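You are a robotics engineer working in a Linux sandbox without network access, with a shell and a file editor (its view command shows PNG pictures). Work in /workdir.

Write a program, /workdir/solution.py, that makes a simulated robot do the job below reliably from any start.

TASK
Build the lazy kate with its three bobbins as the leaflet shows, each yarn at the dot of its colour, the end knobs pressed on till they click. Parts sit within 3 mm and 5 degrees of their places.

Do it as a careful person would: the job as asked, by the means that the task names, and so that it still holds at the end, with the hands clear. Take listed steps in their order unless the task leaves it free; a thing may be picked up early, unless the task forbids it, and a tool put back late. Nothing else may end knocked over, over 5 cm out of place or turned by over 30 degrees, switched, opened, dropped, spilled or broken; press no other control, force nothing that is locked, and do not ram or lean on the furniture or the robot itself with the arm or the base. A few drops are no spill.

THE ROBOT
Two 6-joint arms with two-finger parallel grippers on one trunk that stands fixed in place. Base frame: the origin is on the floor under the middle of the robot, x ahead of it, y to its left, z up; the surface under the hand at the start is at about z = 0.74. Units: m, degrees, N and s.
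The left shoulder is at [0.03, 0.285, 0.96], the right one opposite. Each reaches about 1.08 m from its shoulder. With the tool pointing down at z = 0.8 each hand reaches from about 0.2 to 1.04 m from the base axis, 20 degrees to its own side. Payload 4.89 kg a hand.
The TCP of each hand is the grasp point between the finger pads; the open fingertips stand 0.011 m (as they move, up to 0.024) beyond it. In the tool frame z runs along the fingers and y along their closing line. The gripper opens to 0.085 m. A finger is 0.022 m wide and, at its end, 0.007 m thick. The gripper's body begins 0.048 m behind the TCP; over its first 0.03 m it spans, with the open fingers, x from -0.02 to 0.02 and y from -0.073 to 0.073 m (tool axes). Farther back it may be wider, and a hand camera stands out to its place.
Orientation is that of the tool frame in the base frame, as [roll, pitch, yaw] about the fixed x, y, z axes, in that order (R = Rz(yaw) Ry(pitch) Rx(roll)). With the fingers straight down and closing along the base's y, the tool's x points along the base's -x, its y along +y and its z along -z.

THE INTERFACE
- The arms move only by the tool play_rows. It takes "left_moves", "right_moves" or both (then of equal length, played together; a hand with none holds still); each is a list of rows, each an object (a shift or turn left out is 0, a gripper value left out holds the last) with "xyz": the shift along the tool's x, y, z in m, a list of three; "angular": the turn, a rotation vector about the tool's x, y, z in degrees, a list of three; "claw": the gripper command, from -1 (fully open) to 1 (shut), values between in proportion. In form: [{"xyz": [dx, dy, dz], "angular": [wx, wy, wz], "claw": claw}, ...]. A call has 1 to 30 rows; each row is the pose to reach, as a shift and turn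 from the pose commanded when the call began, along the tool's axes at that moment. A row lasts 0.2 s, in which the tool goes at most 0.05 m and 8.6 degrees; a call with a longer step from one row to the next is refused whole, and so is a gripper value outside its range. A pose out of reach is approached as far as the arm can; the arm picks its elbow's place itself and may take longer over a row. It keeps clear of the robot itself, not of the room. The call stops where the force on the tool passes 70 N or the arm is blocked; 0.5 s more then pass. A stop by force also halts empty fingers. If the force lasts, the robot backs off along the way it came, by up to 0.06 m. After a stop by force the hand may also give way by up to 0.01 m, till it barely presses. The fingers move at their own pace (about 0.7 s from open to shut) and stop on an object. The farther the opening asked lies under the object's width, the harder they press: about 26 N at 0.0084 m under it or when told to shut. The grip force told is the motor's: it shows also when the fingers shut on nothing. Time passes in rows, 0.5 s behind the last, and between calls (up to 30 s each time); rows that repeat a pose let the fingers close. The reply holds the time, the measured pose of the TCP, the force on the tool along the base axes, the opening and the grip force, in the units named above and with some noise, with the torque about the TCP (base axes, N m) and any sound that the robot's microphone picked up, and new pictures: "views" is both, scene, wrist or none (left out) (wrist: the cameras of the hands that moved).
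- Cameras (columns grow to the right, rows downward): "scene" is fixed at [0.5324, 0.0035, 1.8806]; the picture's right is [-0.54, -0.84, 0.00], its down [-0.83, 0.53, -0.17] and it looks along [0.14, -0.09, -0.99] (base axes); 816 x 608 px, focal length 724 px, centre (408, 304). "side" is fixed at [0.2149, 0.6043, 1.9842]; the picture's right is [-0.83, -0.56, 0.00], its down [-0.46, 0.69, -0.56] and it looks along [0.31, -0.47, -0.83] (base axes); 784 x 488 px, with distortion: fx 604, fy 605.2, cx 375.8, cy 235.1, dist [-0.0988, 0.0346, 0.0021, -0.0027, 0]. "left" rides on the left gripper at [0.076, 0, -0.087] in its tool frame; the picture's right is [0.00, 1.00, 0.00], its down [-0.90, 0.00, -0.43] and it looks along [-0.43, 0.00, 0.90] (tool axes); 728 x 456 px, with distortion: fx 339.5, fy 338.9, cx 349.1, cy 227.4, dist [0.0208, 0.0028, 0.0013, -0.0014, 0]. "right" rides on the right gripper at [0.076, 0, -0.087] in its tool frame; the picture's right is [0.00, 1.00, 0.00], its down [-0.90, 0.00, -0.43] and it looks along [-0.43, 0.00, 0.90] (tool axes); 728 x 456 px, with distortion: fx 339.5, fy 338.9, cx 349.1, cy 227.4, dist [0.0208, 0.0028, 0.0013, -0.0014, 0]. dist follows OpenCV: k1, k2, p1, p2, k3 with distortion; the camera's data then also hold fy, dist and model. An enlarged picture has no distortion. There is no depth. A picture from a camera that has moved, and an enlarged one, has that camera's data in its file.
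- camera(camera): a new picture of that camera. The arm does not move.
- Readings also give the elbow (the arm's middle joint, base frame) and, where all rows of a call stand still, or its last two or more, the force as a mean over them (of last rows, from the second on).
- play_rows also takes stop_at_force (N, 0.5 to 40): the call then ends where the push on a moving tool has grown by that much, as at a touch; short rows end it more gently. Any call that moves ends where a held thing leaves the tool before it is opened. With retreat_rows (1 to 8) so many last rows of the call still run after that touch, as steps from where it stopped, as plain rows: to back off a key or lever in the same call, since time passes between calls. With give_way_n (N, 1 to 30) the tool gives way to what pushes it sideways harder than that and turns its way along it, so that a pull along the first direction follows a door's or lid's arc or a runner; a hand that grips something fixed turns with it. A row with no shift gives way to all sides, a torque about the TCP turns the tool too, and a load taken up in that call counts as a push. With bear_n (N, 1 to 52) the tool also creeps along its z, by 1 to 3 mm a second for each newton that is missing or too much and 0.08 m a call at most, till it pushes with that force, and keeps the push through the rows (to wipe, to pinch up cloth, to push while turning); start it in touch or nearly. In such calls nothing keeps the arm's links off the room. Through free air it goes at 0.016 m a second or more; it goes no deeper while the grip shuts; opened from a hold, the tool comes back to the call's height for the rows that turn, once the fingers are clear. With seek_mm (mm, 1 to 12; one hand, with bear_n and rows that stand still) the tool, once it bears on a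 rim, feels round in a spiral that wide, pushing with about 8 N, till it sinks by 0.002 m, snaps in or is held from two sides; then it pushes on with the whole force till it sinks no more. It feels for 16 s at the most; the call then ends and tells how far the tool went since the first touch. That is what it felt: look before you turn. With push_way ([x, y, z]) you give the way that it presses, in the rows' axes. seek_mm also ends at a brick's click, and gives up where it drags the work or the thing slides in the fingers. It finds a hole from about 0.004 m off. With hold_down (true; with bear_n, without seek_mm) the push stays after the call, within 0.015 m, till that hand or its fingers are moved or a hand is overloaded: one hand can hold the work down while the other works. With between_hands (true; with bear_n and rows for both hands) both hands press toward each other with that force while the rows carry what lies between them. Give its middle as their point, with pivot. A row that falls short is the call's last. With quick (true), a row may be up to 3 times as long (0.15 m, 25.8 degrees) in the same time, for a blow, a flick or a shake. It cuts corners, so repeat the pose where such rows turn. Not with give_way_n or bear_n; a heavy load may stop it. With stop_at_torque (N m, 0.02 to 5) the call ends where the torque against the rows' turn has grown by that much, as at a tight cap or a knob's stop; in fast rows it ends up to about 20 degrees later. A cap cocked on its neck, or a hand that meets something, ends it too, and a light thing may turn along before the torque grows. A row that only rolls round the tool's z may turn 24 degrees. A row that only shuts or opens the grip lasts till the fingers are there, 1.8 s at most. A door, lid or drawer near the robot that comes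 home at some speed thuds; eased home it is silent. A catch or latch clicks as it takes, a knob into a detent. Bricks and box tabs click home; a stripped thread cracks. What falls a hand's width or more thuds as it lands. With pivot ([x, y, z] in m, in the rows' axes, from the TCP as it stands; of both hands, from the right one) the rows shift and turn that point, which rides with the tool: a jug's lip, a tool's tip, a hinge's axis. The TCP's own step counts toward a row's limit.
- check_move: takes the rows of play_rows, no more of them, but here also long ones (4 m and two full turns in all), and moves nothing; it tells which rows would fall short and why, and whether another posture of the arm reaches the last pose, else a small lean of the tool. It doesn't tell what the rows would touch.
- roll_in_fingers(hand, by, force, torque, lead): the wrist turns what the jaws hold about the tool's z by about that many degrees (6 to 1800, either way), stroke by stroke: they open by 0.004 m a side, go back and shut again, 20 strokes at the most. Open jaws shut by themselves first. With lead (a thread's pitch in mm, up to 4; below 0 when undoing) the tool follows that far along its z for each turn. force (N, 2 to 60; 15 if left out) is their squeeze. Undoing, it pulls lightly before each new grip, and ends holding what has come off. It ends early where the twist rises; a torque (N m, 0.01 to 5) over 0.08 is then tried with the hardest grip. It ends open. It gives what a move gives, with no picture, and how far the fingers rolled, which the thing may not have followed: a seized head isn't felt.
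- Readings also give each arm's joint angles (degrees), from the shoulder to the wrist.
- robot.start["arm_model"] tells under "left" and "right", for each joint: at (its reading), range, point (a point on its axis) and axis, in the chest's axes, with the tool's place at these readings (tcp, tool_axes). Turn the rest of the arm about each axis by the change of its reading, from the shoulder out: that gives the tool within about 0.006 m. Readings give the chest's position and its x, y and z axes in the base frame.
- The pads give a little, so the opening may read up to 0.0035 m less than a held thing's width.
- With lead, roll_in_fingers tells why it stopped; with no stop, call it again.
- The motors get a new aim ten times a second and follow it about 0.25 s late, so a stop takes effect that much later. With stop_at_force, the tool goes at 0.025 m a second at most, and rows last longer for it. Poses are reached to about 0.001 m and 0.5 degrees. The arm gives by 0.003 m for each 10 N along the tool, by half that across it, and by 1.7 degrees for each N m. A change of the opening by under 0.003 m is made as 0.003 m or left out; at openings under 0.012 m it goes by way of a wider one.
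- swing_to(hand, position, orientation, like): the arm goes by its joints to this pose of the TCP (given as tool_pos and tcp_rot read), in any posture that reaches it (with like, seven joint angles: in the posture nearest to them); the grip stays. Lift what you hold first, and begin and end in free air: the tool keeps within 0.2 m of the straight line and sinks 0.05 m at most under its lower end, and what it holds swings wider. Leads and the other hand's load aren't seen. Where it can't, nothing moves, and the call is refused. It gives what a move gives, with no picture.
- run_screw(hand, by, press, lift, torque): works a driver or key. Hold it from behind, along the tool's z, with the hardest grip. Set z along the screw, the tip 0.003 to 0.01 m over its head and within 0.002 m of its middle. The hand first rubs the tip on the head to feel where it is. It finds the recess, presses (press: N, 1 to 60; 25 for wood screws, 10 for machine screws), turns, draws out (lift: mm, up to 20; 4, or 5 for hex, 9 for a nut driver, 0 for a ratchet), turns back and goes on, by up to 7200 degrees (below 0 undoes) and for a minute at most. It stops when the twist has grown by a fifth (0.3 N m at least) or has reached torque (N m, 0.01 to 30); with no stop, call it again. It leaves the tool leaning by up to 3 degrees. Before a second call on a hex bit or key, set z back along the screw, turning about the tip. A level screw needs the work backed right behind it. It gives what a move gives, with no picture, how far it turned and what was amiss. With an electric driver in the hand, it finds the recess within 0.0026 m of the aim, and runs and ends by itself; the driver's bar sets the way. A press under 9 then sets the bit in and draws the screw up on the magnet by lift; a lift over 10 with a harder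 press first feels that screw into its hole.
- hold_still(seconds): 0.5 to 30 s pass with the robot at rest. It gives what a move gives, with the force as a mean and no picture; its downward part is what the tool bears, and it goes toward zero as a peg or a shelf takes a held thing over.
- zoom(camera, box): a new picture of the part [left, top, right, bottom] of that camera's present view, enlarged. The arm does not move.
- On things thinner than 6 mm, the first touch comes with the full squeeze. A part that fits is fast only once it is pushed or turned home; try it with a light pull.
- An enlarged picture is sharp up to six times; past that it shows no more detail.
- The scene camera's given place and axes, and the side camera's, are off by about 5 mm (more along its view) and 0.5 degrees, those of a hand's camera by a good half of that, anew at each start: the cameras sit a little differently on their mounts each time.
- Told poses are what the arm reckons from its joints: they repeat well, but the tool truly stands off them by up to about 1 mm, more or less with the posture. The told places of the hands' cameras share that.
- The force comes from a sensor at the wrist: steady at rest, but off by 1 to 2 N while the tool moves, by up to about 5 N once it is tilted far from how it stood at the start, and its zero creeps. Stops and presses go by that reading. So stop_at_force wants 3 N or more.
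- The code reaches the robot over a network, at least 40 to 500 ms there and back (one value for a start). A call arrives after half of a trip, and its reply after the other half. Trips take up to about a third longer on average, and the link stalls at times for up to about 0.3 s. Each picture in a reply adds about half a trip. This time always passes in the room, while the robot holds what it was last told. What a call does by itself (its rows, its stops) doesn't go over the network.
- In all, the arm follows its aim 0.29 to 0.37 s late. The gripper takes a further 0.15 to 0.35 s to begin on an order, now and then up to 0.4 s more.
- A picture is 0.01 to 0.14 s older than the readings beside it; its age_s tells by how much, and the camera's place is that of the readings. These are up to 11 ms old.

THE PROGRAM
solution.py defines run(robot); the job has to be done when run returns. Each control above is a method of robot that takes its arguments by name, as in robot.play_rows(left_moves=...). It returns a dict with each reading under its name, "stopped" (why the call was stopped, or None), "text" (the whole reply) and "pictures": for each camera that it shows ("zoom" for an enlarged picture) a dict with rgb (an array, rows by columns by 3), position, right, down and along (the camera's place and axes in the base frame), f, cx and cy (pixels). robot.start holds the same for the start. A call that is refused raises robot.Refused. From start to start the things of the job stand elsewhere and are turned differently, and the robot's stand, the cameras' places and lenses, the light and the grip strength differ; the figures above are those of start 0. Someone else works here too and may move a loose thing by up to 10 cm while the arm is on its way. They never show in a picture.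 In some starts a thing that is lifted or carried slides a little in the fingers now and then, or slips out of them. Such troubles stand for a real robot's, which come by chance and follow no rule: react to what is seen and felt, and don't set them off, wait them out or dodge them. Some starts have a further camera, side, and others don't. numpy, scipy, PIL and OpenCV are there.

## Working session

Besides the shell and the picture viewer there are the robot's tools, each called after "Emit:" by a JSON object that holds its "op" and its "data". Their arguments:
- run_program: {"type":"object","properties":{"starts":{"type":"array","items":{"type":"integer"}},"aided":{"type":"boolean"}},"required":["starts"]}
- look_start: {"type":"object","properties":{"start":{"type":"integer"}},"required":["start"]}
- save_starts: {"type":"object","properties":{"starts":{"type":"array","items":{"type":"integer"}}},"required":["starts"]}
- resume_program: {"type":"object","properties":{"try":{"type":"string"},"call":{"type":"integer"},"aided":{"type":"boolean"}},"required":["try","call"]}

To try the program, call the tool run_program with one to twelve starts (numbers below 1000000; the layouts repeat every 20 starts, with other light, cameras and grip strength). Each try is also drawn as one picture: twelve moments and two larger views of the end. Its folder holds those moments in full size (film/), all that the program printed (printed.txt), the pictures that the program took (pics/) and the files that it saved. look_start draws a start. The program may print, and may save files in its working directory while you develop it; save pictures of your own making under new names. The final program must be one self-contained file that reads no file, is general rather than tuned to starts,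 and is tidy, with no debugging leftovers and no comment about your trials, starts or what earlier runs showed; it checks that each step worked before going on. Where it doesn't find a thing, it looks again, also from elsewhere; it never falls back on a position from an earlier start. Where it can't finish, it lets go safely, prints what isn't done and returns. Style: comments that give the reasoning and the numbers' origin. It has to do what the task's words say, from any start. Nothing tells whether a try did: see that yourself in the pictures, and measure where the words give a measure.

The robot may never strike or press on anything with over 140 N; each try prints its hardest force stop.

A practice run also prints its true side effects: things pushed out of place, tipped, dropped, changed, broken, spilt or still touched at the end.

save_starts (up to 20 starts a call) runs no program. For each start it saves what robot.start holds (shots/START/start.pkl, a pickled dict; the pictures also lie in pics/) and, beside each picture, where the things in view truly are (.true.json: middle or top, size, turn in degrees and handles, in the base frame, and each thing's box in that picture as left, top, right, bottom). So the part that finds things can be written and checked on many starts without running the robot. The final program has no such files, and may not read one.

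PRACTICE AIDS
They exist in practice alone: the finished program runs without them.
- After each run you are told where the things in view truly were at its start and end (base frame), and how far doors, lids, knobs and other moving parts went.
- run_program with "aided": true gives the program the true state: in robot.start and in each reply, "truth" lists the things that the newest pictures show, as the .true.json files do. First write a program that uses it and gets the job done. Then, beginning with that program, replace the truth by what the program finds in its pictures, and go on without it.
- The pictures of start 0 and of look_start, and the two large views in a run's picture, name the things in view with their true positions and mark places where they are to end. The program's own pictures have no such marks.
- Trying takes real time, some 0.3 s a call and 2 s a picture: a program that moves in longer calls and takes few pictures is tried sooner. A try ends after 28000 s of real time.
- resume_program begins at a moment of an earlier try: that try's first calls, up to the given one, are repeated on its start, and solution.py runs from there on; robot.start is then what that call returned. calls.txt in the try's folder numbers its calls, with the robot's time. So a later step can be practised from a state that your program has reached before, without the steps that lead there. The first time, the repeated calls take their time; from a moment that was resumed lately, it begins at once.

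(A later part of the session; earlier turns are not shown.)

```bash
cd /workdir && sed -n 1,400p src/f_job.py
```

```text
# ----------------------------------------------------------------- the job

# The leaflet's steps in their order, with how high each layer's top ends over the base. The bar
# rests on the rods' shoulders, 3 mm clear of the flanges.
TOPS = {kind: top * MM for kind, top in
        dict(rod=131, washer=9, whorl=23, core=93, flange=103, bar=118, knob=141).items()}
BITES = {"rod": 52 * MM, "core": 25 * MM, "knob": 18 * MM, "bar": 10 * MM}     # how far the fingertips reach down it
SAFE_HEIGHT = 0.19          # over the table: the finished kate is 169 mm high
SPARE = 12 * MM             # by so much the fingers open wider than a part
SEEN = 0.2                  # the agreement from which a thing counts as seen; a fit to nothing gives half of that
FAVOURED_YAWS = 0, 0, 30, -30, 0, 60, -60, 0       # one for each attempt at a step, to try it from other sides too


def parking(hand):
    """Out of the other arm's way and of the scene camera's view of the base. A load stays over the table."""
    if hand.load:
        return Pose([0.62, 0.45 * hand.outward, 1.08], hand.aim.R)
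    return Pose([0.33, 0.55 * hand.outward, 1.12], pointing_down(0))


def grasps(thing, favoured=0):
    """The ways to take a thing: (cost, tool pose). Leaning, and turning from the favoured yaw, cost a little."""
    shape = thing.shape

    def tool(tips, R):
        return Pose(tips - R[:, 2] * tip_reach(shape.width), R)

    def corner(lean):
        """How far a leaning finger's corner hangs below the middle of its tip."""
        return HALF_FINGER * abs(np.sin(np.radians(lean)))

    if thing.lies:
        # Leaning 45 degrees toward its top, the hand can stand it up. From above it can only move it.
        # A rod is too thin for leaning fingers.
        ways = [(0, 0, 45, min(22 * MM, shape.height / 2))] + [(0, 180, 45, shape.height - 22 * MM)] * (shape is CORE)
        ways += [(6 + abs(lean) / 10 + rank, half, lean, shape.height / 2 + off * MM)
                 for half in (0, 180) for lean in (0, -20, 20)
                 for rank, off in enumerate((0, 30, 55, -30, -55) if shape is ROD else (0,))]
        toward = heading(thing.pose.axis) if thing.pose.axis[2] > -0.9 else 0       # upside down, any way will do
        for cost, half, lean, below_top in ways:
            R = pointing_down(toward + half, lean)
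            room = shape.radius - 1.5 * MM - corner(lean)
            if abs(heading(-R[:, 0])) <= 110 and room > 0:
                yield cost, tool(thing.pose(-below_top * UP) + R[:, 2] * min(14 * MM, room / -R[2, 2]), R)
        return
    along, askew = half_turn(heading(thing.pose.R[:, 0])), swing(UP, thing.pose.axis)
    # The bar is taken off its middle, toward the hand's camera, which then sees an end hole.
    yaws, offs = ([along], (18, 41, 64)) if thing.kind == "bar" else (range(-110, 111, 10), (0,))
    for yaw, off, lean in itertools.product(yaws, offs, (0, -15, 15, -30, 30)):
        # The fingers' lower corner stays 2 mm over what the thing stands on.
        bite = min(BITES.get(thing.kind, 1), shape.height - 2 * MM - corner(lean))
        R = askew @ pointing_down(yaw, lean)
        # The hand comes straight down, so its fingers should close level even on a thing that leans.
        if bite > 4 * MM and (thing.kind != "bar" or abs(R[2, 1]) < 0.2):
            cost = abs(yaw - favoured) / 60 + abs(lean) / 5 + (off - offs[0]) / 10 + 20 * abs(R[2, 1])
            yield cost, tool(thing.pose(-bite * UP) - askew @ turn(UP, yaw)[:, 0] * off * MM, R)


def attitudes(thing):
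    """How a thing that was seen from afar may truly be turned: the likely ways, and the others."""
    if thing.kind == "bar":     # it rests on a broad or a narrow side, or else against or across something
        def turns(*ranges):
            return [turn(UP, heading(thing.pose.R[:, 0]) + yaw) @ turn([0, 1, 0], pitch) @ turn([1, 0, 0], roll)
                    for yaw, pitch, roll in itertools.product(*ranges)]

        return turns(range(-8, 9), [0], [0, 90]), turns(range(-6, 7, 2), range(-10, 11, 5), range(0, 180, 30))
    likely = [turn(UP, by) @ thing.pose.R for by in range(-8, 9, 4)] if thing.lies else [np.eye(3), thing.pose.R]
    # A rod may lean in its socket, a knob may lie or be upside down, and the rest may lean on a board's edge.
    tilts = {"rod": (1.5,), "knob": (90, 179)}.get(thing.kind, (10, 20, 30, 45, 60, 75, 90))
    return likely, [turn(UP, way) @ turn([0, 1, 0], tilt)
                    for tilt in tilts for way in range(0, 360, 15 if 40 < tilt < 140 else 30)]


def plain_grip(name):
    """How a standing part sits in the fingers when it is taken from straight above."""
    thing = Thing(name, Pose())
    return Load.taken(thing, min(grasps(thing), key=lambda grasp: grasp[0])[1])


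def opening_for(thing):
    return min(thing.shape.width + SPARE, FULL_OPEN)


class Job:
    """The whole build, with both hands."""

    def __init__(self, robot):
        self.robot = robot
        # A picture that shows nothing of what is sought may also leave a sum with no answer.
        self.mishaps = Setback, robot.Refused, ValueError, IndexError, cv2.error
        self.left, self.right = self.hands = [Hand(robot, "left"), Hand(robot, "right")]
        self.table = Table()
        self.scene_mount = Pose()
        self.untouched = None   # the scene camera's view before any part was taken
        self.yarns = []         # the dots' colours, place by place
        self.favoured = 0       # the yaw that the hands take where they are free to choose
        self.aimed_at = None    # the part last carried toward its place
        self.clicked = set()    # the places whose knobs were heard to click

    # Getting about

    def travel(self, hand, *targets, opening=None):
        """Straight up, across over everything, and down through the targets."""
        self.park(self.other(hand))
        self.fly(hand, *targets, opening=opening)

    def other(self, hand):
        return self.left if hand is self.right else self.right

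    def fly(self, hand, *targets, opening=None):
        """The same, wherever the other hand is. The way rises until it clears the leaflet too."""
        ends, leaflet = (hand.aim, targets[0]), self.table.leaflet
        height = max(self.safe_level(hand, end) for end in ends)
        while True:
            over = [hand.within_reach(end.raised(max(0, height - end.p[2]))) for end in ends]
            way = [over[0].nudged(k * over[0].offset_to(over[1])) for k in np.linspace(0.1, 0.9, 9)]
            if height > 1.1 or not leaflet or all(clearance(tool, FULL_OPEN, [leaflet]) > 20 * MM for tool in way):
                break
            height += 30 * MM
        legs = [[via] * int(via.p[2] > end.p[2] + 3 * MM) for via, end in zip(over, ends)]
        yaws = [heading(-end.R[:, 0]) for end in ends]
        # The last joint cannot turn through the half turn, so a wide turn is led the other way round.
        halfway = [Pose(way[4].p, pointing_down(np.mean(yaws)))] * int(abs(yaws[1] - yaws[0]) > 150)
        legs = [*legs[0], *halfway, *legs[1], *targets]
        if hand.aim.p[2] < height - 40 * MM:        # ease off the surface, or out of a socket
            hand.move(hand.aim.raised(24 * MM), *legs, step=[12 * MM] + [FAST] * len(legs), opening=opening)
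        else:
            hand.move(*legs, opening=opening)

    def safe_level(self, hand, tool):
        """The TCP's height at which the fingers and their load, turned like tool, pass over everything."""
        lowest = (hand.load.hull @ tool.R[2]).min() if hand.load else 0
        return self.table.level + SAFE_HEIGHT + max(tip_reach(0), 10 * MM - lowest)

    def park(self, hand):
        if np.linalg.norm(hand.pose.p - parking(hand).p) > 30 * MM:
            self.fly(hand, parking(hand))

    def holder(self):
        return next((hand for hand in self.hands if hand.load), None)

    # Finding the base and the parts

    def scene(self):
        """The scene camera's view, with both arms out of it."""
        for hand in self.hands:
            self.park(hand)
        return View(self.robot.camera(camera="scene")["pictures"]["scene"], self.scene_mount)

    def hand_charts(self):
        """Wide views from the hands, for what the scene camera does not show."""
        for hand, x, y in itertools.product(self.hands, (0.62, 0.8), (0.4, 0.1)):
            self.travel(hand, hand.within_reach(Pose([x, y * hand.outward, self.table.level + 0.34], pointing_down(0))))
            yield Chart(hand.look())

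    def prepare(self):
        """Measure the base and, on it, how each camera truly sits. Then list the parts."""
        self.table = table = Table()
        for chart in itertools.chain([Chart(self.scene())], self.hand_charts()):
            table.leaflet = table.leaflet or chart.leaflet(table.level)
            table.find_base(chart)
            if table.base:
                break
        else:
            raise Setback("the base is not to be seen")
        views = self.calibrate(self.right) + self.calibrate(self.left)
        table.level = table.base.p[2] - BASE.height

        # Of the three dots, blue has the most blue against red, and yellow the least blue against green.
        dots = table.base(DOTS)
        tints = np.median([tint_of(view.sample(view.blurred(1.5), view.project(dots))) for view in views], axis=0)
        blue, yellow = np.argmax(tints[:, 1] - tints[:, 0]), np.argmin(tints[:, 1])
        if blue == yellow or np.ptp(tints[:, 1]) < 0.5:
            raise Setback("the dots' colours are unclear")
        self.yarns = ["blue" if place == blue else "yellow" if place == yellow else "red" for place in range(3)]

        # The scene camera's told place and axes are off by about 5 mm and 0.5 degrees, which is 10 mm at the table.
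        view, doubt = self.scene(), [10 * MM, 10 * MM, 15 * MM, 0.5, 0.5, 1]
        seen, score = fit([view], BASE, [table.base], grid(24 * MM, 2 * MM), 2 * MM, doubt)
        if score > SEEN:
            view.camera = table.base * seen.inverse() * view.camera
            self.scene_mount = view.told.inverse() * view.camera
        self.untouched = view
        table.survey(Chart(view))

    def calibrate(self, hand):
        """Five views of the base, from different sides and angles, fix both its pose and the camera's mount."""
        base, views, matches = self.table.base, [], []
        for yaw, lean, off in ((0, 0, 17), (-70, 0, 17), (0, 20, 10), (70, 0, 17), (0, -20, 22)):
            first = not views       # it is taken from farther off and searched more widely, as the base is unsure yet
            tool = camera_on(base.p, pointing_down(yaw, lean), 0.34 if first else 0.28, off)
            self.travel(hand, hand.within_reach(tool), opening=FULL_OPEN)
            view = hand.look(base.p, 0.15 if first else 0.11)
            turns = [by + half for by in (-3, -1.5, 0, 1.5, 3) for half in (0, 180)] if first else [0]
            poses = [resting(BASE, turn(UP, by) @ base.R, base(BASE.middle), base.p[2] - BASE.height) for by in turns]
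            shifts = grid((24 if first else 10) * MM, 1.5 * MM)
            seen, score = fit([view], BASE, poses, shifts, 1.5 * MM, [5 * MM] * 3 + [0.5, 0.5, 1])
            if score < SEEN:
                raise Setback("the base is not where it was")
            if first:
                base = Pose(seen.p, turn(UP, heading(seen.R[:, 0])))
            views.append(view)
            matches.append(view.match(BASE, seen, 1.5, 0.7))

        def unpack(x):
            return Pose().nudged(x[:6]), base.nudged(np.r_[x[6:9], 0, 0, x[9]])

        def errors(x):
            mount, pose = unpack(x)
            return np.concatenate([misfit(view, m, pose, view.told * mount) * np.sqrt(m[3])
                                   for view, m in zip(views, matches)])

        best = least_squares(errors, np.zeros(10), loss="soft_l1", f_scale=0.2, x_scale=1e-3)
        if np.median(abs(best.fun)) > 0.8:      # pixels; views that agree leave about 0.3
            raise Setback("the views of the base disagree")
        hand.mount, self.table.base = unpack(best.x)
        return views

    def sight_base(self, hand, point, margin):
        """Correct the base's place from a picture of the part round this point."""
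        base, *built = self.table.kate()
        view = hand.look(point, margin)
        view.blockers += [(thing.shape, thing.pose) for thing in built]
        poses = [base.pose.nudged(np.radians([0, 0, 0, 0, 0, by])) for by in (0, -2, 2)]
        pose, score = fit([view], BASE, poses, grid(12 * MM, 1.2 * MM), 1.2 * MM, [3 * MM, 3 * MM, 0, 0, 0, 2])
        if score < SEEN:
            raise Setback("the base is not where it was")
        self.table.base = pose

    def look_round(self, attempt, name):
        """After a setback nothing is taken to be where it was.

        The scene camera looks first. If it misses a part, or if the setbacks go on, the hands look too."""
        table, holder, base = self.table, self.holder(), self.table.base
        chart = Chart(self.scene())
        table.find_base(chart)
        if not holder:
            table.survey(chart)
            if SHAPES[name] in DISCS and table.lacks(name, 0.3):
                table.note(table.find_fallen(chart, self.untouched, name))
        if not holder and (attempt % 3 == 0 or table.lacks(name, PLAUSIBLE)):
            for chart in self.hand_charts():
                table.supplement(chart, [name])
        if table.base is not base or attempt % 3 == 2:
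            hand, yaw = holder or self.nearest(table.base.p), half_turn(heading(table.base.R[:, 1]))
            self.travel(hand, hand.within_reach(camera_on(table.base.p, pointing_down(yaw), 0.45, 8)))
            self.sight_base(hand, table.base.p, 0.16)

    def nearest(self, point):
        return min(self.hands, key=lambda hand: np.linalg.norm(hand.pose.p - point))

    def locate(self, views, thing, span):
        """A loose thing's pose from close views. Which level it rests on, and how, is tried out too."""
        name, middle = "bar" if thing.kind == "bar" else thing.name, thing.middle
        shape, floors = SHAPES[name], self.table.floors(middle, 25 * MM)
        if name == "rod":
            shape, floors = rod_top(ROD.height - SOCKET_DEPTH), [self.table.level + THICK_TRAY.height]
            middle = thing.pose(shape.middle)

        def guesses(turns):
            for R, floor in itertools.product(turns, floors):
                height = resting(shape, R, middle, floor)(shape.middle)[2]
                yield resting(shape, R, views[0].at_height(middle, height), floor)

        likely, others = attitudes(thing)
        step = min(MM, shape.width / 16)        # or a rod's tip is taken for its shoulder
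        pose, score = fit(views, shape, guesses(likely), grid(span, step), step, [2 * MM, 2 * MM, MM, 1, 1, 3])

        # The bar's straight edges half fit any attitude, as do a knob and a disc that is near a board's edge.
        sure = 0.5 if shape is BAR else 1 if shape is KNOB or shape in DISCS and len(floors) > 1 else 1.5 * SEEN
        if score < sure:
            step = np.clip(shape.width / 30, 0.5 * MM, 1.5 * MM)
            other = fit(views, shape, guesses(others), grid(span, step), step, [3 * MM] * 3 + [8] * 3)
            if other[1] > 1.15 * score:     # so many more guesses fit a little better by chance alone
                pose, score = other
        if score < SEEN:
            raise Setback(f"the {name} is not where it was")
        found = Thing(name, pose, thing.score).top_up()
        if angle_between(found.pose.axis, UP) < (1 if name == "rod" else 4):     # within the fit's noise
            found = Thing(found.name, Pose(found.pose.p, swing(found.pose.axis, UP) @ found.pose.R), found.score)
        return found

    def locate_lying_rod(self, hand, thing):
        """Its ends lie where the lines of sight from two places, 70 mm to either side of it, meet."""
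        across, sightings = unit(np.cross(UP, thing.pose.axis)), []
        # Each attempt looks from elsewhere, and so has other things behind the rod.
        over = hand.aim.shifted((across + thing.pose.axis) * self.favoured * 0.6 * MM)
        for side in (-1, 1):
            hand.move(hand.within_reach(over.shifted(across * side * 70 * MM)))
            view = hand.look(thing.hull, 45 * MM)
            sightings.append((view.camera.p, *streak(view, thing)))
        eyes, ends, thicknesses = map(np.array, zip(*sightings))
        head, foot = [crossing(eyes, ends[:, end]) for end in np.argsort(thicknesses.sum(axis=0))]
        if abs(np.linalg.norm(head - foot) - ROD.height) > 8 * MM:
            raise Setback("the rod is not where it was")
        # What it mirrors seems to lie over its axis, so it is let down until it touches something.
        line = np.linspace(head, foot, 40)
        gap = min(other.distance(line).min() for other in self.table.things()) - ROD.radius
        top = line.mean(axis=0) + unit(head - foot) * ROD.height / 2 - np.clip(gap, 0, 4 * MM) * UP
        return Thing("rod", Pose(top, swing(UP, head - foot)), thing.score)

    # Taking and putting down

    def options(self, hand, thing, place):
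        """The grasps as (rating, gap to other things, tool pose), the best first.

        A gap under 7 mm counts against a grasp, and so does an arm that is stretched, here or at the thing's place."""
        others = [other for other in self.table.things() if other.distance(thing.middle) < 0.25]
        rated = []
        for cost, tool in sorted(grasps(thing, self.favoured), key=lambda grasp: grasp[0]):
            if rated and cost > min(option[0] for option in rated) + 3.1:
                break
            gap = clearance(tool, opening_for(thing), others)
            stretch = hand.overreach(tool)
            if not thing.lies:
                stretch += self.stance(hand, Load.taken(thing, tool), place)[0]
            elif thing.shape is ROD:
                stretch += self.stance(self.other(hand), plain_grip("rod"), place)[0]
            rated.append((cost + stretch / (2 * MM) + max(0, 7 - gap / MM) + 10 * (gap < MM), gap, tool))
        return sorted(rated, key=lambda option: option[0])

    def pick(self, name, place):
        """Go to the likeliest such part, measure it from high up and again from just above, and grip it."""
        table, thing = self.table, self.table.visit(name)
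        if thing is None:
            raise Setback(f"no {name} is to be seen")
        leftward = (thing.middle - table.base.p)[1]     # all else alike, each hand serves its own side
        hand = min(self.hands, key=lambda hand: self.options(hand, thing, place)[0][0] - 5 * hand.outward * leftward)
        self.park(self.other(hand))

        def approach():
            """The best grasp that is in reach, its gap, and the poses just over it and high over it."""
            reachable = (option for option in self.options(hand, thing, place) if hand.reaches(option[2]))
            _, gap, grasp = next(reachable, (0, 0, Pose(thing.middle, pointing_down(0))))
            tips = gripper(round(opening_for(thing) / MM))[1]
            hover = grasp.raised(thing.hull[:, 2].max() + 12 * MM - grasp(tips)[:, 2].min())
            high = hover.raised(max(0.11, self.safe_level(hand, hover) - hover.p[2]))
            return grasp, gap, hover, hand.within_reach(high)

        def hover_over():
            (grasp, gap, hover, high), opening = approach(), opening_for(thing)
            if gap < 0.8 * MM or clearance(hover, opening, table.things()) < 2 * MM:
                self.draw_out(thing)
                raise Setback(f"the {name} had to be drawn into the open")
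            astray = np.linalg.norm(hand.aim.offset_to(hover) * [1, 1, 0, 0.2, 0.2, 0.2])
            if astray > 1.5 * MM or hand.aim.p[2] > hover.p[2] + 10 * MM or abs(hand.opening - opening) > 4 * MM:
                hand.move(*[high] * int(astray > 20 * MM), hover, opening=opening)
            return grasp

        high = approach()[3]
        if high.R[2, 0] < -0.3:     # with the camera's side so low, it would look past the thing
            high = hand.within_reach(Pose(high.p, pointing_down(heading(-high.R[:, 0]))))
        if clearance(high, opening_for(thing), table.things()) < 2 * MM:
            raise Setback(f"what looked like a {name} is behind the leaflet")
        self.travel(hand, high, opening=opening_for(thing))
        if thing.lies and name == "rod":
            thing = self.locate_lying_rod(hand, thing)
        else:
            views = [hand.look(thing.hull, 20 * MM)]
            if name == "bar":       # a view along it tells little of its height, so one from the side is added
                across = high.R[:, 1] * np.sign(high.R[:, 1] @ (hand.shoulder * [1, 0, 1] - high.p))
                hand.move(hand.within_reach(high.shifted(70 * MM * across)))
                views.append(hand.look(thing.hull, 20 * MM))
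            thing = self.locate(views, thing, 14 * MM)
        if name != "rod":       # from close by a rod mirrors the dark hand, and shows worse
            hover_over()
            close = hand.look(thing.hull, 8 * MM)
            if close.hidden(thing.hull, [(built.shape, built.pose) for built in table.kate()[1:]]).mean() < 0.3:
                thing = self.locate(views + [close], thing, 4 * MM)
        self.grip(hand, thing, hover_over())
        return hand

    def grip(self, hand, thing, grasp):
        """Feel the way down to the grasp, and shut the fingers on the thing."""
        table = self.table
        hand.move(grasp, step=5 * MM, stop_at_force=8)
        if hand.pose.p[2] > grasp.p[2] + 3 * MM:
            raise Setback(f"the fingers met something on their way to the {thing.name}")
        hand.move(hand.aim, opening=0)
        if not hand.grips(thing.shape):
            hand.move(hand.aim, opening=opening_for(thing))
            raise Setback(f"the fingers did not close on the {thing.name}")
        hand.load = Load.taken(thing, hand.pose)
        table.visited.pop()
        # A part that has fallen close to a bobbin is first moved aside, or it would take the bobbin up with it.
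        way_up = thing.hull + np.arange(0, SAFE_HEIGHT, 8 * MM)[:, None, None] * UP
        if any(built.distance(way_up).min() < 4 * MM for built in table.kate()[1:]):
            hand.move(hand.aim.shifted(20 * MM * table.open_way(thing, range(0, 360, 15)) + 3 * MM * UP), step=5 * MM)

    def draw_out(self, thing):
        """Where no grasp has room or is in reach, the shut fingertips bear on the part and slide it into the open."""
        things, axis = self.table.things(), thing.pose.axis
        top = thing.middle + UP / max(np.hypot(*axis[:2]) / thing.shape.half[1], abs(axis[2]) / thing.shape.half[2])
        # Across its axis, a part that lies or stands on its rim would only roll.
        way = 50 * MM * self.table.open_way(thing, heading(axis) + np.arange(0, 360, 15 if abs(axis[2]) > 0.8 else 180))
        touches = []
        for yaw, lean in itertools.product(range(-105, 106, 15), (0, -25, 25, -45, 45)):
            ends = [pressing(point, yaw, lean) for point in (top, top + way)]
```

```bash
cd /workdir && sed -n 400,760p src/f_job.py
```

```text
            ends = [pressing(point, yaw, lean) for point in (top, top + way)]
            gap = min(clearance(end, 0, things) for end in ends)
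            cost = abs(yaw) / 60 + abs(lean) / 10 + max(0, 12 - gap / MM)
            if gap > 2 * MM:
                touches += [(cost + max(map(hand.overreach, ends)) / (2 * MM), hand, ends[0]) for hand in self.hands]
        for _, hand, tool in sorted(touches, key=lambda touch: touch[0]):
            if hand.reaches(tool):
                self.travel(hand, tool.raised(30 * MM), opening=0)
                hand.move(tool.raised(-8 * MM), step=2.5 * MM, stop_at_force=4)
                # The part may lie propped on a washer, and so be met that much sooner.
                if hand.pose.p[2] - tool.p[2] > thing.hull[:, 2].max() - top[2] + 8 * MM:
                    raise Setback(f"the fingers met something on their way to the {thing.name}")
                hand.move(hand.aim.shifted(way), step=4 * MM, bear_n=5, push_way=(-hand.aim.R[2]).tolist())
                return
        raise Setback(f"the hands cannot get at the {thing.name}")

    def release(self, hand):
        """Open, and rise clear. A finger that the bar leans on is first drawn out from under it."""
        load, hand.load = hand.load, None
        clear = hand.aim.shifted(24 * MM * (-hand.aim.axis if load.shape is TIPPED_BAR else UP))
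        high = hand.within_reach(clear.raised(max(26 * MM, self.safe_level(hand, clear) - clear.p[2])))
        hand.move(hand.aim, clear, high, step=[FAST, 12 * MM, FAST], opening=opening_for(load))

    def put_down(self, hand, place):
        """Stand the load on a free spot; or, if the grip does not allow that, lay it where a better one can be had."""
        load, table = hand.load, self.table
        turns = [load.upright(yaw) if load.tilt < 55 else load.level(yaw) for yaw in (0, 45, -45, 90, -90)]
        if load.shape is TIPPED_BAR:        # 12 mm wide and 26 high, it falls flat from a lean of 25 degrees on
            turns = [R @ turn([1, 0, 0], lean) for R in turns for lean in (35, -35)]
        worst = 2 if load.tilt > 55 and load.kind != "rod" else 8       # only a grasp rated under 6 stands it up
        for spot, R in itertools.product(table.free_spots([0.68, 0.3 * hand.outward]), turns):
            floor = table.floors(spot, 0)[0]
            thing = Thing(load.name, resting(load.shape, R @ load.pose.R, spot, floor))
            tool = thing.pose * load.pose.inverse()
            if load.shape is TIPPED_BAR:
                fallen = spot + 12 * MM * unit(thing.pose.axis * [1, 1, 0])
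                thing = Thing("bar", resting(BAR, turn(UP, heading(thing.pose.R[:, 0])), fallen, floor))
            others = [other for other in table.things() if other.hull[:, 2].max() > floor + 2 * MM]
            gaps = (min(other.distance(thing.hull).min(), thing.distance(other.hull).min()) for other in others)
            if (all(table.floors(point, 8 * MM) == [floor] for point in thing.hull[::1 + len(thing.hull) // 24])
                    and all(gap >= 18 * MM for gap in gaps)
                    and clearance(tool, opening_for(load), others) > 8 * MM
                    and self.options(hand, thing, place)[0][0] < worst
                    and hand.reaches(tool)):
                self.travel(hand, tool.raised(15 * MM))
                hand.move(tool.raised(-8 * MM), step=2.5 * MM, stop_at_force=4)
                self.release(hand)
                table.loose.append(thing)
                return
        raise Setback(f"there is no room to put the {load.name} down")

    def hand_over(self, giver, place):
        """Pass a rod that is held crosswise to the other hand, which takes it by its top. Returns that hand.

        The rod slants at 45 degrees in free air, so that each hand leans by only that much."""
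        taker, grip = self.other(giver), plain_grip("rod")
        slant = turn([1, 0, 0], -45 * taker.outward)        # tips a rod's top toward the taker
        top = np.array([0.6, 0.05 * taker.outward, self.table.level + 0.36])
        taking = Pose(top, slant @ pointing_down(-90 * taker.outward) @ grip.pose.R) * grip.pose.inverse()
        R = min([slant.T @ pointing_down(yaw) for yaw in (-90, 90)],
                key=lambda R: angle_between(R @ giver.load.pose.axis, slant[:, 2]))
        R = swing(R @ giver.load.pose.axis, slant[:, 2]) @ R
        self.travel(giver, Pose(top - R @ giver.load.pose.p, R))
        self.fly(taker, taking * Pose([0, 0, -0.09]), opening=opening_for(grip))
        taker.move(taking * Pose([0, 0, -0.06]))
        taker.move(taking, step=5 * MM, stop_at_force=6)
        if not taker.reply["stopped"]:
            taker.move(taker.aim, opening=0)
        if not taker.grips(ROD):
            taker.move(taker.aim, taking * Pose([0, 0, -0.09]), opening=opening_for(grip))
            self.put_down(giver, place)
            raise Setback("the other hand did not get hold of the rod")
        taker.load, giver.load = Load.taken(giver.carried(), taker.pose), None
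        giver.move(giver.aim, giver.aim * Pose([0, 0, -0.06]), step=15 * MM, opening=opening_for(grip))
        return taker

    # Putting together

    def gauge(self, hand):
        """Measure how the load sits in the fingers, since it may have slid or tipped between the pads."""
        held, closing = hand.carried(), hand.pose.R[:, 1]
        shape = held.shape.squashed(1, hand.opening / held.shape.width, 1) if held.kind == "washer" else held.shape
        view = hand.look(held.hull, 18 * MM, at_load=True)
        # A shift along the line of sight changes the picture least, and so is tried in five times longer steps.
        sight = unit(held.middle - view.camera.p)
        ways = [np.cross(sight, closing), closing, 5 * sight]

        def fitted(pose, spans, odds):
            shifts = grid(np.array(spans) * MM, 0.4 * MM, ways)
            pose, score = fit([view], shape, [pose], shifts, 0.4 * MM, [1.5 * MM] * 3 + [1.5] * 3)
            return pose, score * odds

        # Mostly it sits as it was taken. So "slid" and "tipped" have to fit clearly better to be believed.
        slid = fitted(held.pose, [15, 1.2, 2.8], 0.9)
        fits = [fitted(held.pose, [2, 1.6, 0], 1), slid]
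        middle = Pose(slid[0](held.shape.middle))
        for ticks in (-4, -3, -2, -1, 1, 2, 3, 4):      # a tick moves its rim by 2 mm
            by = ticks * min(0.075, 2 * MM / np.linalg.norm(held.shape.half[::2]))
            tipped = middle.nudged(np.r_[0, 0, 0, closing * by]) * middle.inverse() * slid[0]
            tipped, _ = search([view], shape, [tipped], grid(np.array([6, 0, 2]) * MM, 0.8 * MM, ways), 0.8 * MM)
            fits.append(fitted(tipped, [1.2, 0.4, 1.2], 0.86))
        pose, score = max(fits, key=lambda found: found[1])
        if score < SEEN:
            raise Setback(f"the {held.name} is not seen clearly in the fingers")
        hand.load = Load(held.name, hand.pose.inverse() * pose)

    def gauge_rod(self, hand):
        """A polished rod mirrors what is round it, and only its head shows well. That gives the line of
        sight on which the head lies; a touch of the foot can tell the rest."""
        held = hand.carried()
        view = hand.look(held.pose.p, 24 * MM, at_load=True)
        shifts = grid(np.array([1.8, 22]) * MM, 0.25 * MM, [hand.pose.R[:, 1], held.pose.axis])
        pose, score = fit([view], ROD_HEAD, [held.pose], shifts, 0.25 * MM, [0.2 * MM] * 3 + [0] * 3)
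        if score > 1.25 * SEEN:
            hand.load = Load("rod", hand.pose.inverse() * pose)

    def gauge_foot(self, hand, waiting):
        """Measure a rod's slant between the pads on its foot. That shows but faintly against the
        wood, so it is seen against two patches of it, to either side of the hole."""
        load, views = hand.load, []
        for side in (-1, 1):
            hand.move(waiting * Pose([0, side * 14 * MM, 0]))
            view = hand.look(hand.pose(load.foot), 24 * MM, at_load=True)
            view.camera, view.blockers = hand.pose.inverse() * view.camera, []      # the foot rests in the tool frame
            views.append(view)
        shifts = grid(np.array([16, 1.5]) * MM, 0.3 * MM, load.pose.R.T[:2])
        pose, score = search(views, ROD_FOOT, [load.pose], shifts, 0.3 * MM)
        if score > 1.5 * SEEN:
            axis = load.pose.p - pose(-ROD.height * UP)
            hand.load = Load("rod", Pose(load.pose.p, swing(load.pose.axis, axis) @ load.pose.R))

    def bare_length(self, place):
        """How much of the rod still shows."""
        return TOPS["rod"] - max([0] + [pose.p[2] for (name, at), pose in self.table.built.items()
                                        if name != "rod" and (at == place or name == "bar")])

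    def stance(self, hand, load, place):
        """Where to hold a load so that the camera sees both it and its place: (overreach, yaw, tool pose).

        A rod waits 55 mm over its hole; the rest 30 mm over the rod's tip and 35 mm aside."""
        base, stances = self.table.base, []
        yaws = sorted(range(90, -91, -30), key=lambda yaw: abs(yaw - self.favoured))
        for yaw in [half_turn(heading(base.R[:, 0]))] if load.kind == "bar" else yaws:
            over = load.over(base(PLACES[place] + (55 * MM if load.kind == "rod" else TOPS["rod"] + 30 * MM) * UP), yaw)
            inward = np.copysign(1, turn(UP, yaw)[:, 1] @ (hand.shoulder - base.p))
            aside = {"rod": [0, 0, 0], "bar": [0, 48 * inward, 0]}.get(load.kind, [35, 0, 0])
            waiting = over.shifted(turn(UP, yaw) @ aside * MM)
            stances.append((max(hand.overreach(over), hand.overreach(waiting)), yaw, waiting))
        return min(stances, key=lambda stance: stance[0])

    def sight_tip(self, hand, place):
        """Measure a rod's tip, and take the base to stand right under it."""
        known, length = self.table.base * Pose(PLACES[place] + TOPS["rod"] * UP), min(self.bare_length(place), 45 * MM)
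        view = hand.look([known.p, known(-length * UP)], 14 * MM)
        doubt = [2 * MM, 2 * MM, 0.3 * MM, 0.5, 0.5, 0]
        tip, score = fit([view], rod_top(length), [known], grid(5 * MM, 0.4 * MM), 0.4 * MM, doubt)
        if score < 0.75 * SEEN:     # it mirrors the wood round it
            raise Setback("a rod's tip is not where it should be")
        self.table.base = self.table.base.shifted((tip.p - known.p) * [1, 1, 0])
        return tip.p

    def poise(self, hand, entry, within):
        """Come to rest, lined up, a little over the pose in which the load enters."""
        hand.move(entry.raised(22 * MM), entry.raised(12 * MM), step=[FAST, 10 * MM])
        hand.line_up(entry, hand.load.foot, within)

    def lower(self, hand, entry, depth):
        """Feel the load down to depth under entry at the most, slowly where chamfers meet. Returns how far it sank."""
        over = hand.pose.p[2] - entry.p[2]
        stages = (2 * MM, 4 * MM), (-min(6 * MM, depth), 1.6 * MM), (-depth, 5 * MM if depth > 40 * MM else 2.5 * MM)
        levels, steps = zip(*[(level, step) for level, step in stages if level < over])
        hand.move(*[hand.aim.raised(level - over) for level in levels], step=steps, stop_at_force=7)
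        return entry.p[2] - hand.pose.p[2]

    def plant(self, hand, place, yaw, probe):
        """Stand a rod in its hole. Returns whether it went in."""
        self.gauge_rod(hand)
        self.sight_base(hand, self.table.base(PLACES[place]), 75 * MM)
        load, waiting = hand.load, hand.aim
        entry = load.over(self.table.base(PLACES[place]) + turn(UP, yaw)[:, 0] * probe * 3 * MM, yaw)
        self.poise(hand, entry, 0.6 * MM)
        sunk = self.lower(hand, entry, HOLE_DEPTH + 17 * MM)
        if sunk > HOLE_DEPTH - 7 * MM:
            return True
        # The foot has met the base's top, which shows where on its line of sight the head truly is.
        sight = load.pose.p - CAMERA_AT
        hand.load = Load("rod", load.pose.shifted(sight * np.clip(sunk, -9 * MM, 6 * MM) / (sight @ load.pose.axis)))
        hand.move(hand.aim.raised(40 * MM), step=15 * MM)
        self.gauge_foot(hand, waiting)
        return False

    def thread(self, hand, place, yaw, probe):
        """Lead a part down its rod as far as the hand has room. Returns whether it went on."""
        self.gauge(hand)
        load, tip = hand.load, self.sight_tip(hand, place)
        # How far off its bore still finds the tip, whose flat end has a radius of 1.8 mm.
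        play = (1.3 if load.kind == "knob" else 3) * MM
        entry, depth = load.over(tip + turn(UP, yaw)[:, 0] * probe * play, yaw), self.bare_length(place) + MM
        while depth > 5 * MM and clearance(entry.raised(-depth), opening_for(load), self.table.kate()) < 2.5 * MM:
            depth -= 2 * MM
        self.poise(hand, entry, 0.3 * play)
        needed = min(depth - 3 * MM, (8 if load.kind == "knob" else 20) * MM)       # a knob meets its catch 11 mm down
        return self.lower(hand, entry, depth) > needed

    def bridge(self, hand, place, yaw, probe):
        """Lay the bar over the three rods. Returns whether it went on.

        Its holes find a tip from 1.5 mm off, and each tip has 1.2 mm of play. So all three are
        measured, from higher up and farther aside, where the hand hides none of them."""
        waiting, (along, across, _) = hand.aim, turn(UP, yaw).T
        aside = across * np.copysign(55 * MM, across @ (waiting.p - self.table.base.p))
        hand.move(hand.within_reach(waiting.shifted(aside + 0.115 * UP)))
        tips = np.array([self.sight_tip(hand, each) for each in range(3)])
        row = turn(UP, heading(tips[2] - tips[0]))
        middles = tips @ row - PLACES       # where each tip would have the bar's middle, in the row's axes
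        middle = row @ (middles.min(axis=0) + middles.max(axis=0)) / 2

        # The tip under the camera and the bar, seen together from close by, tie the row to the hand.
        hand.move(waiting)
        self.gauge(hand)
        load, near = hand.load, int(np.argmin(tips @ along))
        middle += self.sight_tip(hand, near) - tips[near] + along * probe * 0.7 * MM
        entry = load.over(middle, yaw + half_turn(heading(row[:, 0]) - heading(load.upright(yaw) @ load.pose.R[:, 0])))
        self.poise(hand, entry, 0.4 * MM)

        # Were one end to miss, the bar would tip in the pads and wedge on the other rods. So it first goes
        # just past the tips' 3 mm cones. There a miss bears 1.2 N or more, on an arm of about 0.1 m.
        free = hand.burden()
        self.lower(hand, entry, 4.5 * MM)
        if hand.reply["stopped"] or abs(hand.burden() - free) @ [1, 1 / 0.1] > 1.8:
            return False
        return self.lower(hand, entry, self.bare_length(place) + MM) > 20 * MM

    def insert(self, hand, place):
        """After two misses the aim is varied between the pads, the way in which the camera judges worst."""
        means = {"rod": self.plant, "bar": self.bridge}.get(hand.load.kind, self.thread)
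        for probe in (0, 0, 1, -1, 0, 2, -2):
            _, yaw, waiting = self.stance(hand, hand.load, place)
            self.travel(hand, hand.within_reach(waiting))
            if means(hand, place, yaw, probe):
                return
        if hand.load.kind != "rod":
            self.put_down(hand, place)
        raise Setback("a part did not go in")

    def confirm(self, hand, name, place, yaws):
        """Whether the part is seen at its place and height: from where the hand is (None), or from a side."""
        thing = Thing(name, self.table.base * Pose(PLACES[place] + TOPS[name.split()[-1]] * UP))
        shape = rod_top(TOPS["rod"]) if name == "rod" else thing.shape
        for yaw in yaws:
            if yaw is not None or name == "bar":
                above = thing.pose.p * [1, 1, 0] + (self.table.level + SAFE_HEIGHT + 75 * MM) * UP
                self.travel(hand, hand.within_reach(Pose(above, pointing_down(yaw or 0))), opening=FULL_OPEN)
            view = hand.look(thing.pose(shape.hull), 12 * MM)
            shifts = grid(np.array([1.6, 1.6, 4]) * MM, 0.8 * MM, np.eye(3))
            pose, score = fit([view], shape, [thing.pose], shifts, 0.8 * MM, [MM, MM, 2 * MM, 1, 1, 1])
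            # The task allows 3 mm. Heights are judged less well: 4.5 mm is half of the thinnest layer.
            if score > SEEN and np.all(abs(pose.p - thing.pose.p) < np.array([3, 3, 4.5]) * MM):
                self.table.add(thing, place)
                return True
        return False

    def add(self, name, place):
        """Fetch one part, build it in, and see that it sits."""
        # A part that was let go or lost over its place may have ended there after all.
        if self.aimed_at == (name, place) and not self.holder():
            if self.confirm(self.nearest(self.table.base.p), name, place, (0, 60)):
                return
        hand = self.holder() or self.pick(name, place)
        for _ in range(2):      # a part that lay on its side is set right, after being moved if need be
            if hand.load.tilt > 38 and name == "rod" and np.hypot(*hand.load.pose.p[:2]) > BITES["rod"] + 15 * MM:
                hand = self.hand_over(hand, place)
            elif hand.load.tilt > 38 or hand.load.shape is TIPPED_BAR:
                self.put_down(hand, place)
                hand = self.pick(name, place)
        self.aimed_at = name, place
        self.insert(hand, place)
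        self.release(hand)
        if not self.confirm(hand, name, place, (None, 0, 60, -60)):
            raise Setback(f"the {name} is not seen in its place")

    def press(self, name, place):
        """The pads would slide along a knob before it clicks, so the shut fingertips push on its top."""
        top = self.table.base(PLACES[place] + TOPS[name] * UP)
        hand = self.nearest(top)
        for lean in (0, -15, -30):      # leaning back, the arm reaches farther
            tool = pressing(top, heading(top - hand.shoulder), lean)
            if not hand.overreach(tool.raised(25 * MM)):
                break
        self.travel(hand, tool.raised(8 * MM), opening=0)
        for force in (34, 40):      # push fits take 30 N at the most
            # The arm gives 3 mm for each 10 N, so the rows have to lead well past the knob's top.
            hand.move(tool.raised(-35 * MM), step=1.5 * MM, stop_at_force=force)
            hand.move(tool.raised(25 * MM))
            if self.left.clicks + self.right.clicks > len(self.clicked):
                self.clicked.add(place)
                return
        raise Setback("the knob did not click")

    def persist(self, step, *part):
        """Try a step until it works, with a fresh look round after each setback."""
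        for attempt, self.favoured in enumerate(FAVOURED_YAWS):
            try:
                if attempt and part:
                    self.look_round(attempt, part[0])
                return step(*part)
            except self.mishaps as setback:
                print("Setback:", setback)
        raise Setback(f"{len(FAVOURED_YAWS)} attempts failed")

    def parts(self, kind):
        """One layer's parts as (name, place)."""
        places = [1] if kind == "bar" else range(3)
        return [(f"{self.yarns[place]} core" if kind == "core" else kind, place) for place in places]

    def build(self):
        self.persist(self.prepare)
        for kind in TOPS:
            # A lying part goes last, when the others have left room to stand it up.
            toppled = {thing.name for thing in self.table.loose if thing.lies}
            for name, place in sorted(self.parts(kind), key=lambda part: part[0] in toppled):
                self.persist(self.add, name, place)
                if kind == "knob":
                    self.persist(self.press, name, place)

    def undone(self):
        if not self.yarns:
            return ["the whole build"]
        left = [part for kind in TOPS for part in self.parts(kind) if part not in self.table.built]
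        left += [("click", place) for place in range(3) if place not in self.clicked]
        return [f"{name} at the {self.yarns[place]} dot" for name, place in left]

    def withdraw(self, hand):
        """Set down what the hand still holds, and take it clear."""
        for step in (lambda: hand.load and self.put_down(hand, 1), lambda: self.park(hand)):
            try:
                step()
            except self.mishaps as setback:
                print("Setback:", setback)


def run(robot):
    job = Job(robot)
    try:
        job.build()
    except Setback as setback:
        print("Giving up:", setback)
    for hand in job.hands:
        job.withdraw(hand)
    print("Not done: " + ", ".join(job.undone()) if job.undone() else "The lazy kate is built.")
```

```bash
cd /workdir && cat ends.py && python ends.py 042 && cat x10.py && cat src/z_log.py && awk 'length>120{print FILENAME": "FNR}' src/[a-y]_*.py
```

```text
import cv2,glob,sys,numpy as np
from mont import mont
ims=[];L=[]
for d in sorted(glob.glob('runs/%s_*'%sys.argv[1])):
    f=sorted(glob.glob(d+'/film/*'))[-1];im=cv2.imread(f)
    ims.append(im);L.append(d[-6:])
mont(ims,'m.png',3,1.0,L)
class _Dropped(Exception): pass
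def _resume_build(self):
    global SEEN
    SEEN=0.15;self.persist(self.prepare);SEEN=0.2
    for k in list(TOPS)[:5]:
        for name,place in self.parts(k): self.table.built[name,place]=Pose(PLACES[place]+TOPS[k]*UP)
    rng=np.random.default_rng(SEED);home=[]
    tray=[t for t in self.table.trays if t.shape is THICK_TRAY][0]
    out=tray.pose.R[:,1]*np.sign(tray.pose.R[:,1]@(tray.middle-self.table.base.p))
    real=Job.insert
    def insert(self,hand,place):
        _,yaw,waiting=self.stance(hand,hand.load,place)
        self.travel(hand,hand.within_reach(waiting.raised(0.05)));self.gauge(hand)
        if hand is not self.left:
            self.put_down(hand,place);raise _Dropped()
        off,h,roll,pitch,yw=rng.uniform(-8,22),rng.uniform(30,110),rng.uniform(-40,40),rng.uniform(-8,8),rng.uniform(-7,7)
        R=hand.load.upright(half_turn(heading(tray.pose.R[:,0]))+yw)@turn([0,1,0],pitch)@turn([1,0,0],roll)
        p=tray.pose.p+out*(95+off)*MM+h*MM*UP
        tool=Pose(p-R@hand.load.middle,R);self.travel(hand,tool);hand.load=None
        hand.move(hand.aim,hand.aim.raised(0.06),opening=FULL_OPEN)
        LOG('!! DROP',np.round([off,h,roll,pitch,yw]));raise _Dropped('x')
    Job.insert=insert
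    for k in range(N+1):
        if k==N: Job.insert=real
        self.aimed_at=None
        try:
            self.look_round(1,'bar');self.persist(self.add,'bar',1)
        except _Dropped: pass
Job.build=_resume_build
FAVOURED_YAWS=(0,0,30,-30,0)
SEED,N=3,7
import sys,time,traceback
np.set_printoptions(precision=4,suppress=True,linewidth=200)
_F=open('log.txt','w')
def LOG(*a): print(*a,file=_F,flush=True)
_move=Hand.move
def move(h,*t,**o):
    try: return _move(h,*t,**o)
    finally:
        r=h.reply;extra=[l for l in r['text'].split('\n') if not l.startswith(('left','right','chest','time'))]
        LOG('  ',h.side[0],r['time'],sys._getframe(1).f_code.co_name,np.round(t[-1].p,4),'e',np.round((h.pose.p-t[-1].p)*1000,1),np.degrees(t[-1].offset_to(h.pose)[3:]).round(1),'F',r[h.side+'_force'],'w',h.opening,{k:v for k,v in o.items() if k!='step'} or '',[e[:160] for e in extra] or '')
Hand.move=move
_fit=fit
def fit(views,shape,poses,shifts,step,doubt):
    t0=time.process_time();poses=list(poses);p,s=_fit(views,shape,poses,shifts,step,doubt);g=poses[len(poses)//2]
    if sys._getframe(1).f_code.co_name!='fitted' or sys._getframe(1).f_locals['odds']>0.88: LOG('    fit',sys._getframe(1).f_code.co_name,f'{s:.2f}',p.p,'d',((p.p-g.p)*1000).round(1),'lean',np.degrees(p.axis[:2]).round(1),f'n{len(poses)} {time.process_time()-t0:.1f}s')
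    return p,s
def _wrap(name,after=None):
    f=getattr(Job,name)
    def g(self,*a):
        if not after: LOG('==',name,[x for x in a if isinstance(x,(str,int))])
        try: r=f(self,*a)
        except Setback as e: LOG('!!',name,e);raise
        except Exception: LOG('!!',name,traceback.format_exc());raise
        if after: LOG('   ',name,after(self,r,*a))
        return r
    setattr(Job,name,g)
def _things(s,*a): return ' | '.join(f"{t.name} {t.middle.round(3)} {t.score:.2f}{' L' if t.lies else ''}" for t in s.table.things())
for n in('add','press','put_down','hand_over','draw_out'):_wrap(n)
_wrap('prepare',lambda s,r:(s.yarns,s.table.level,_things(s)));_wrap('look_round',lambda s,r,*a:_things(s))
_wrap('calibrate',lambda s,r,h:(h.mount.p*1000,Rotation.from_matrix(h.mount.R).as_rotvec(degrees=True),s.table.base.p,heading(s.table.base.R[:,0])))
_wrap('options',lambda s,r,h,t,p:r and f'{h.side} yaw {heading(-r[0][2].R[:,0]):.0f} lean {angle_between(r[0][2].axis,-UP):.0f} rating {r[0][0]:.1f} gap {r[0][1]*1000:.1f}')
_wrap('gauge',lambda s,r,h:f'{(h.load.pose.p*1000).round(1)} {np.degrees(h.load.pose.axis[:2]).round(1)} yaw {heading(h.load.pose.R[:,0]):.1f}')
_wrap('gauge_rod',lambda s,r,h:f'{(h.load.pose.p*1000).round(1)}')
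_wrap('pick',lambda s,h,n,p:f'{(h.load.pose.p*1000).round(1)} {np.degrees(h.load.pose.axis[:2]).round(1)}')
_wrap('lower',lambda s,r,h,e,d,*a:f'depth {(e.p[2]-h.pose.p[2])*1000:.1f} of {d*1000:.1f} off {((e(h.load.foot)-h.pose(h.load.foot))[:2]*1000).round(1)}')
import pickle
_LOOKS=[]
_look=Hand.look
class _Spy:
    def __init__(s,r):
        s._r=r;s.truth=None;s.n=0
        if 'left' not in r.start.get('pictures',{}) or 'right' not in r.start['pictures']:
            P={k:r.camera(camera=k)['pictures'][k] for k in('left','right')};s.start={**r.hold_still(seconds=0.5),'pictures':P}
    def __getattr__(s,k):
        v=getattr(s._r,k)
        if k in('start','Refused') or not callable(v): return v
        def f(**a):
            s.n+=1;r=v(**a)
            if k in('zoom','camera'): s.truth=r.get('truth');s.pic={q:w for q,w in list(r['pictures'].values())[0].items() if q!='rgb'}
            return r
        return f
def look(h,*a,**k):
    v=_look(h,*a,**k);who=sys._getframe(1).f_code.co_name
    _LOOKS.append(dict(who=who,n=h.robot.n,side=h.side,pose=(h.pose.p,h.pose.R),opening=h.opening,mount=(h.mount.p,h.mount.R),pic=h.robot.pic,truth=h.robot.truth,load=h.load and (h.load.name,h.load.pose.p,h.load.pose.R)))
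    LOG('    look',who,'call',h.robot.n)
    T=h.robot.truth
    if T and who.startswith('gauge'):
        T=T['things'] if isinstance(T,dict) else T;m=h.carried().middle
        for t in T:
            if np.linalg.norm(np.array(t['centre'])-m)<0.04: LOG('    TRUTH',t['name'],'d',((np.array(t['centre'])-m)@h.pose.R*1000).round(1),'tilt',t.get('tilt'))
    return v
Hand.look=look
_run=run
def run(robot):
    try: _run(_Spy(robot))
    except Exception: LOG(traceback.format_exc());raise
    finally:
FAVOURED_YAWS=FAVOURED_YAWS[:6]

_burden=Hand.burden
def burden(h):
    r=_burden(h);LOG('    burden',r);return r
Hand.burden=burden
_wrap('locate',lambda s,r,*a:f'{r.name} {r.middle} axis {r.pose.axis.round(2)}')
_wrap('locate_lying_rod',lambda s,r,*a:f'{r.name} {r.middle} axis {r.pose.axis.round(2)}')
_streak=streak
def streak(v,r):
    e,t=_streak(v,r);LOG('    streak',e.round(4).tolist(),np.round(t,2));return e,t
_wrap('gauge_foot',lambda s,r,h,w:f'{(h.load.pose.p*1000).round(1)} foot {(h.load.foot*1000).round(1)}')
```

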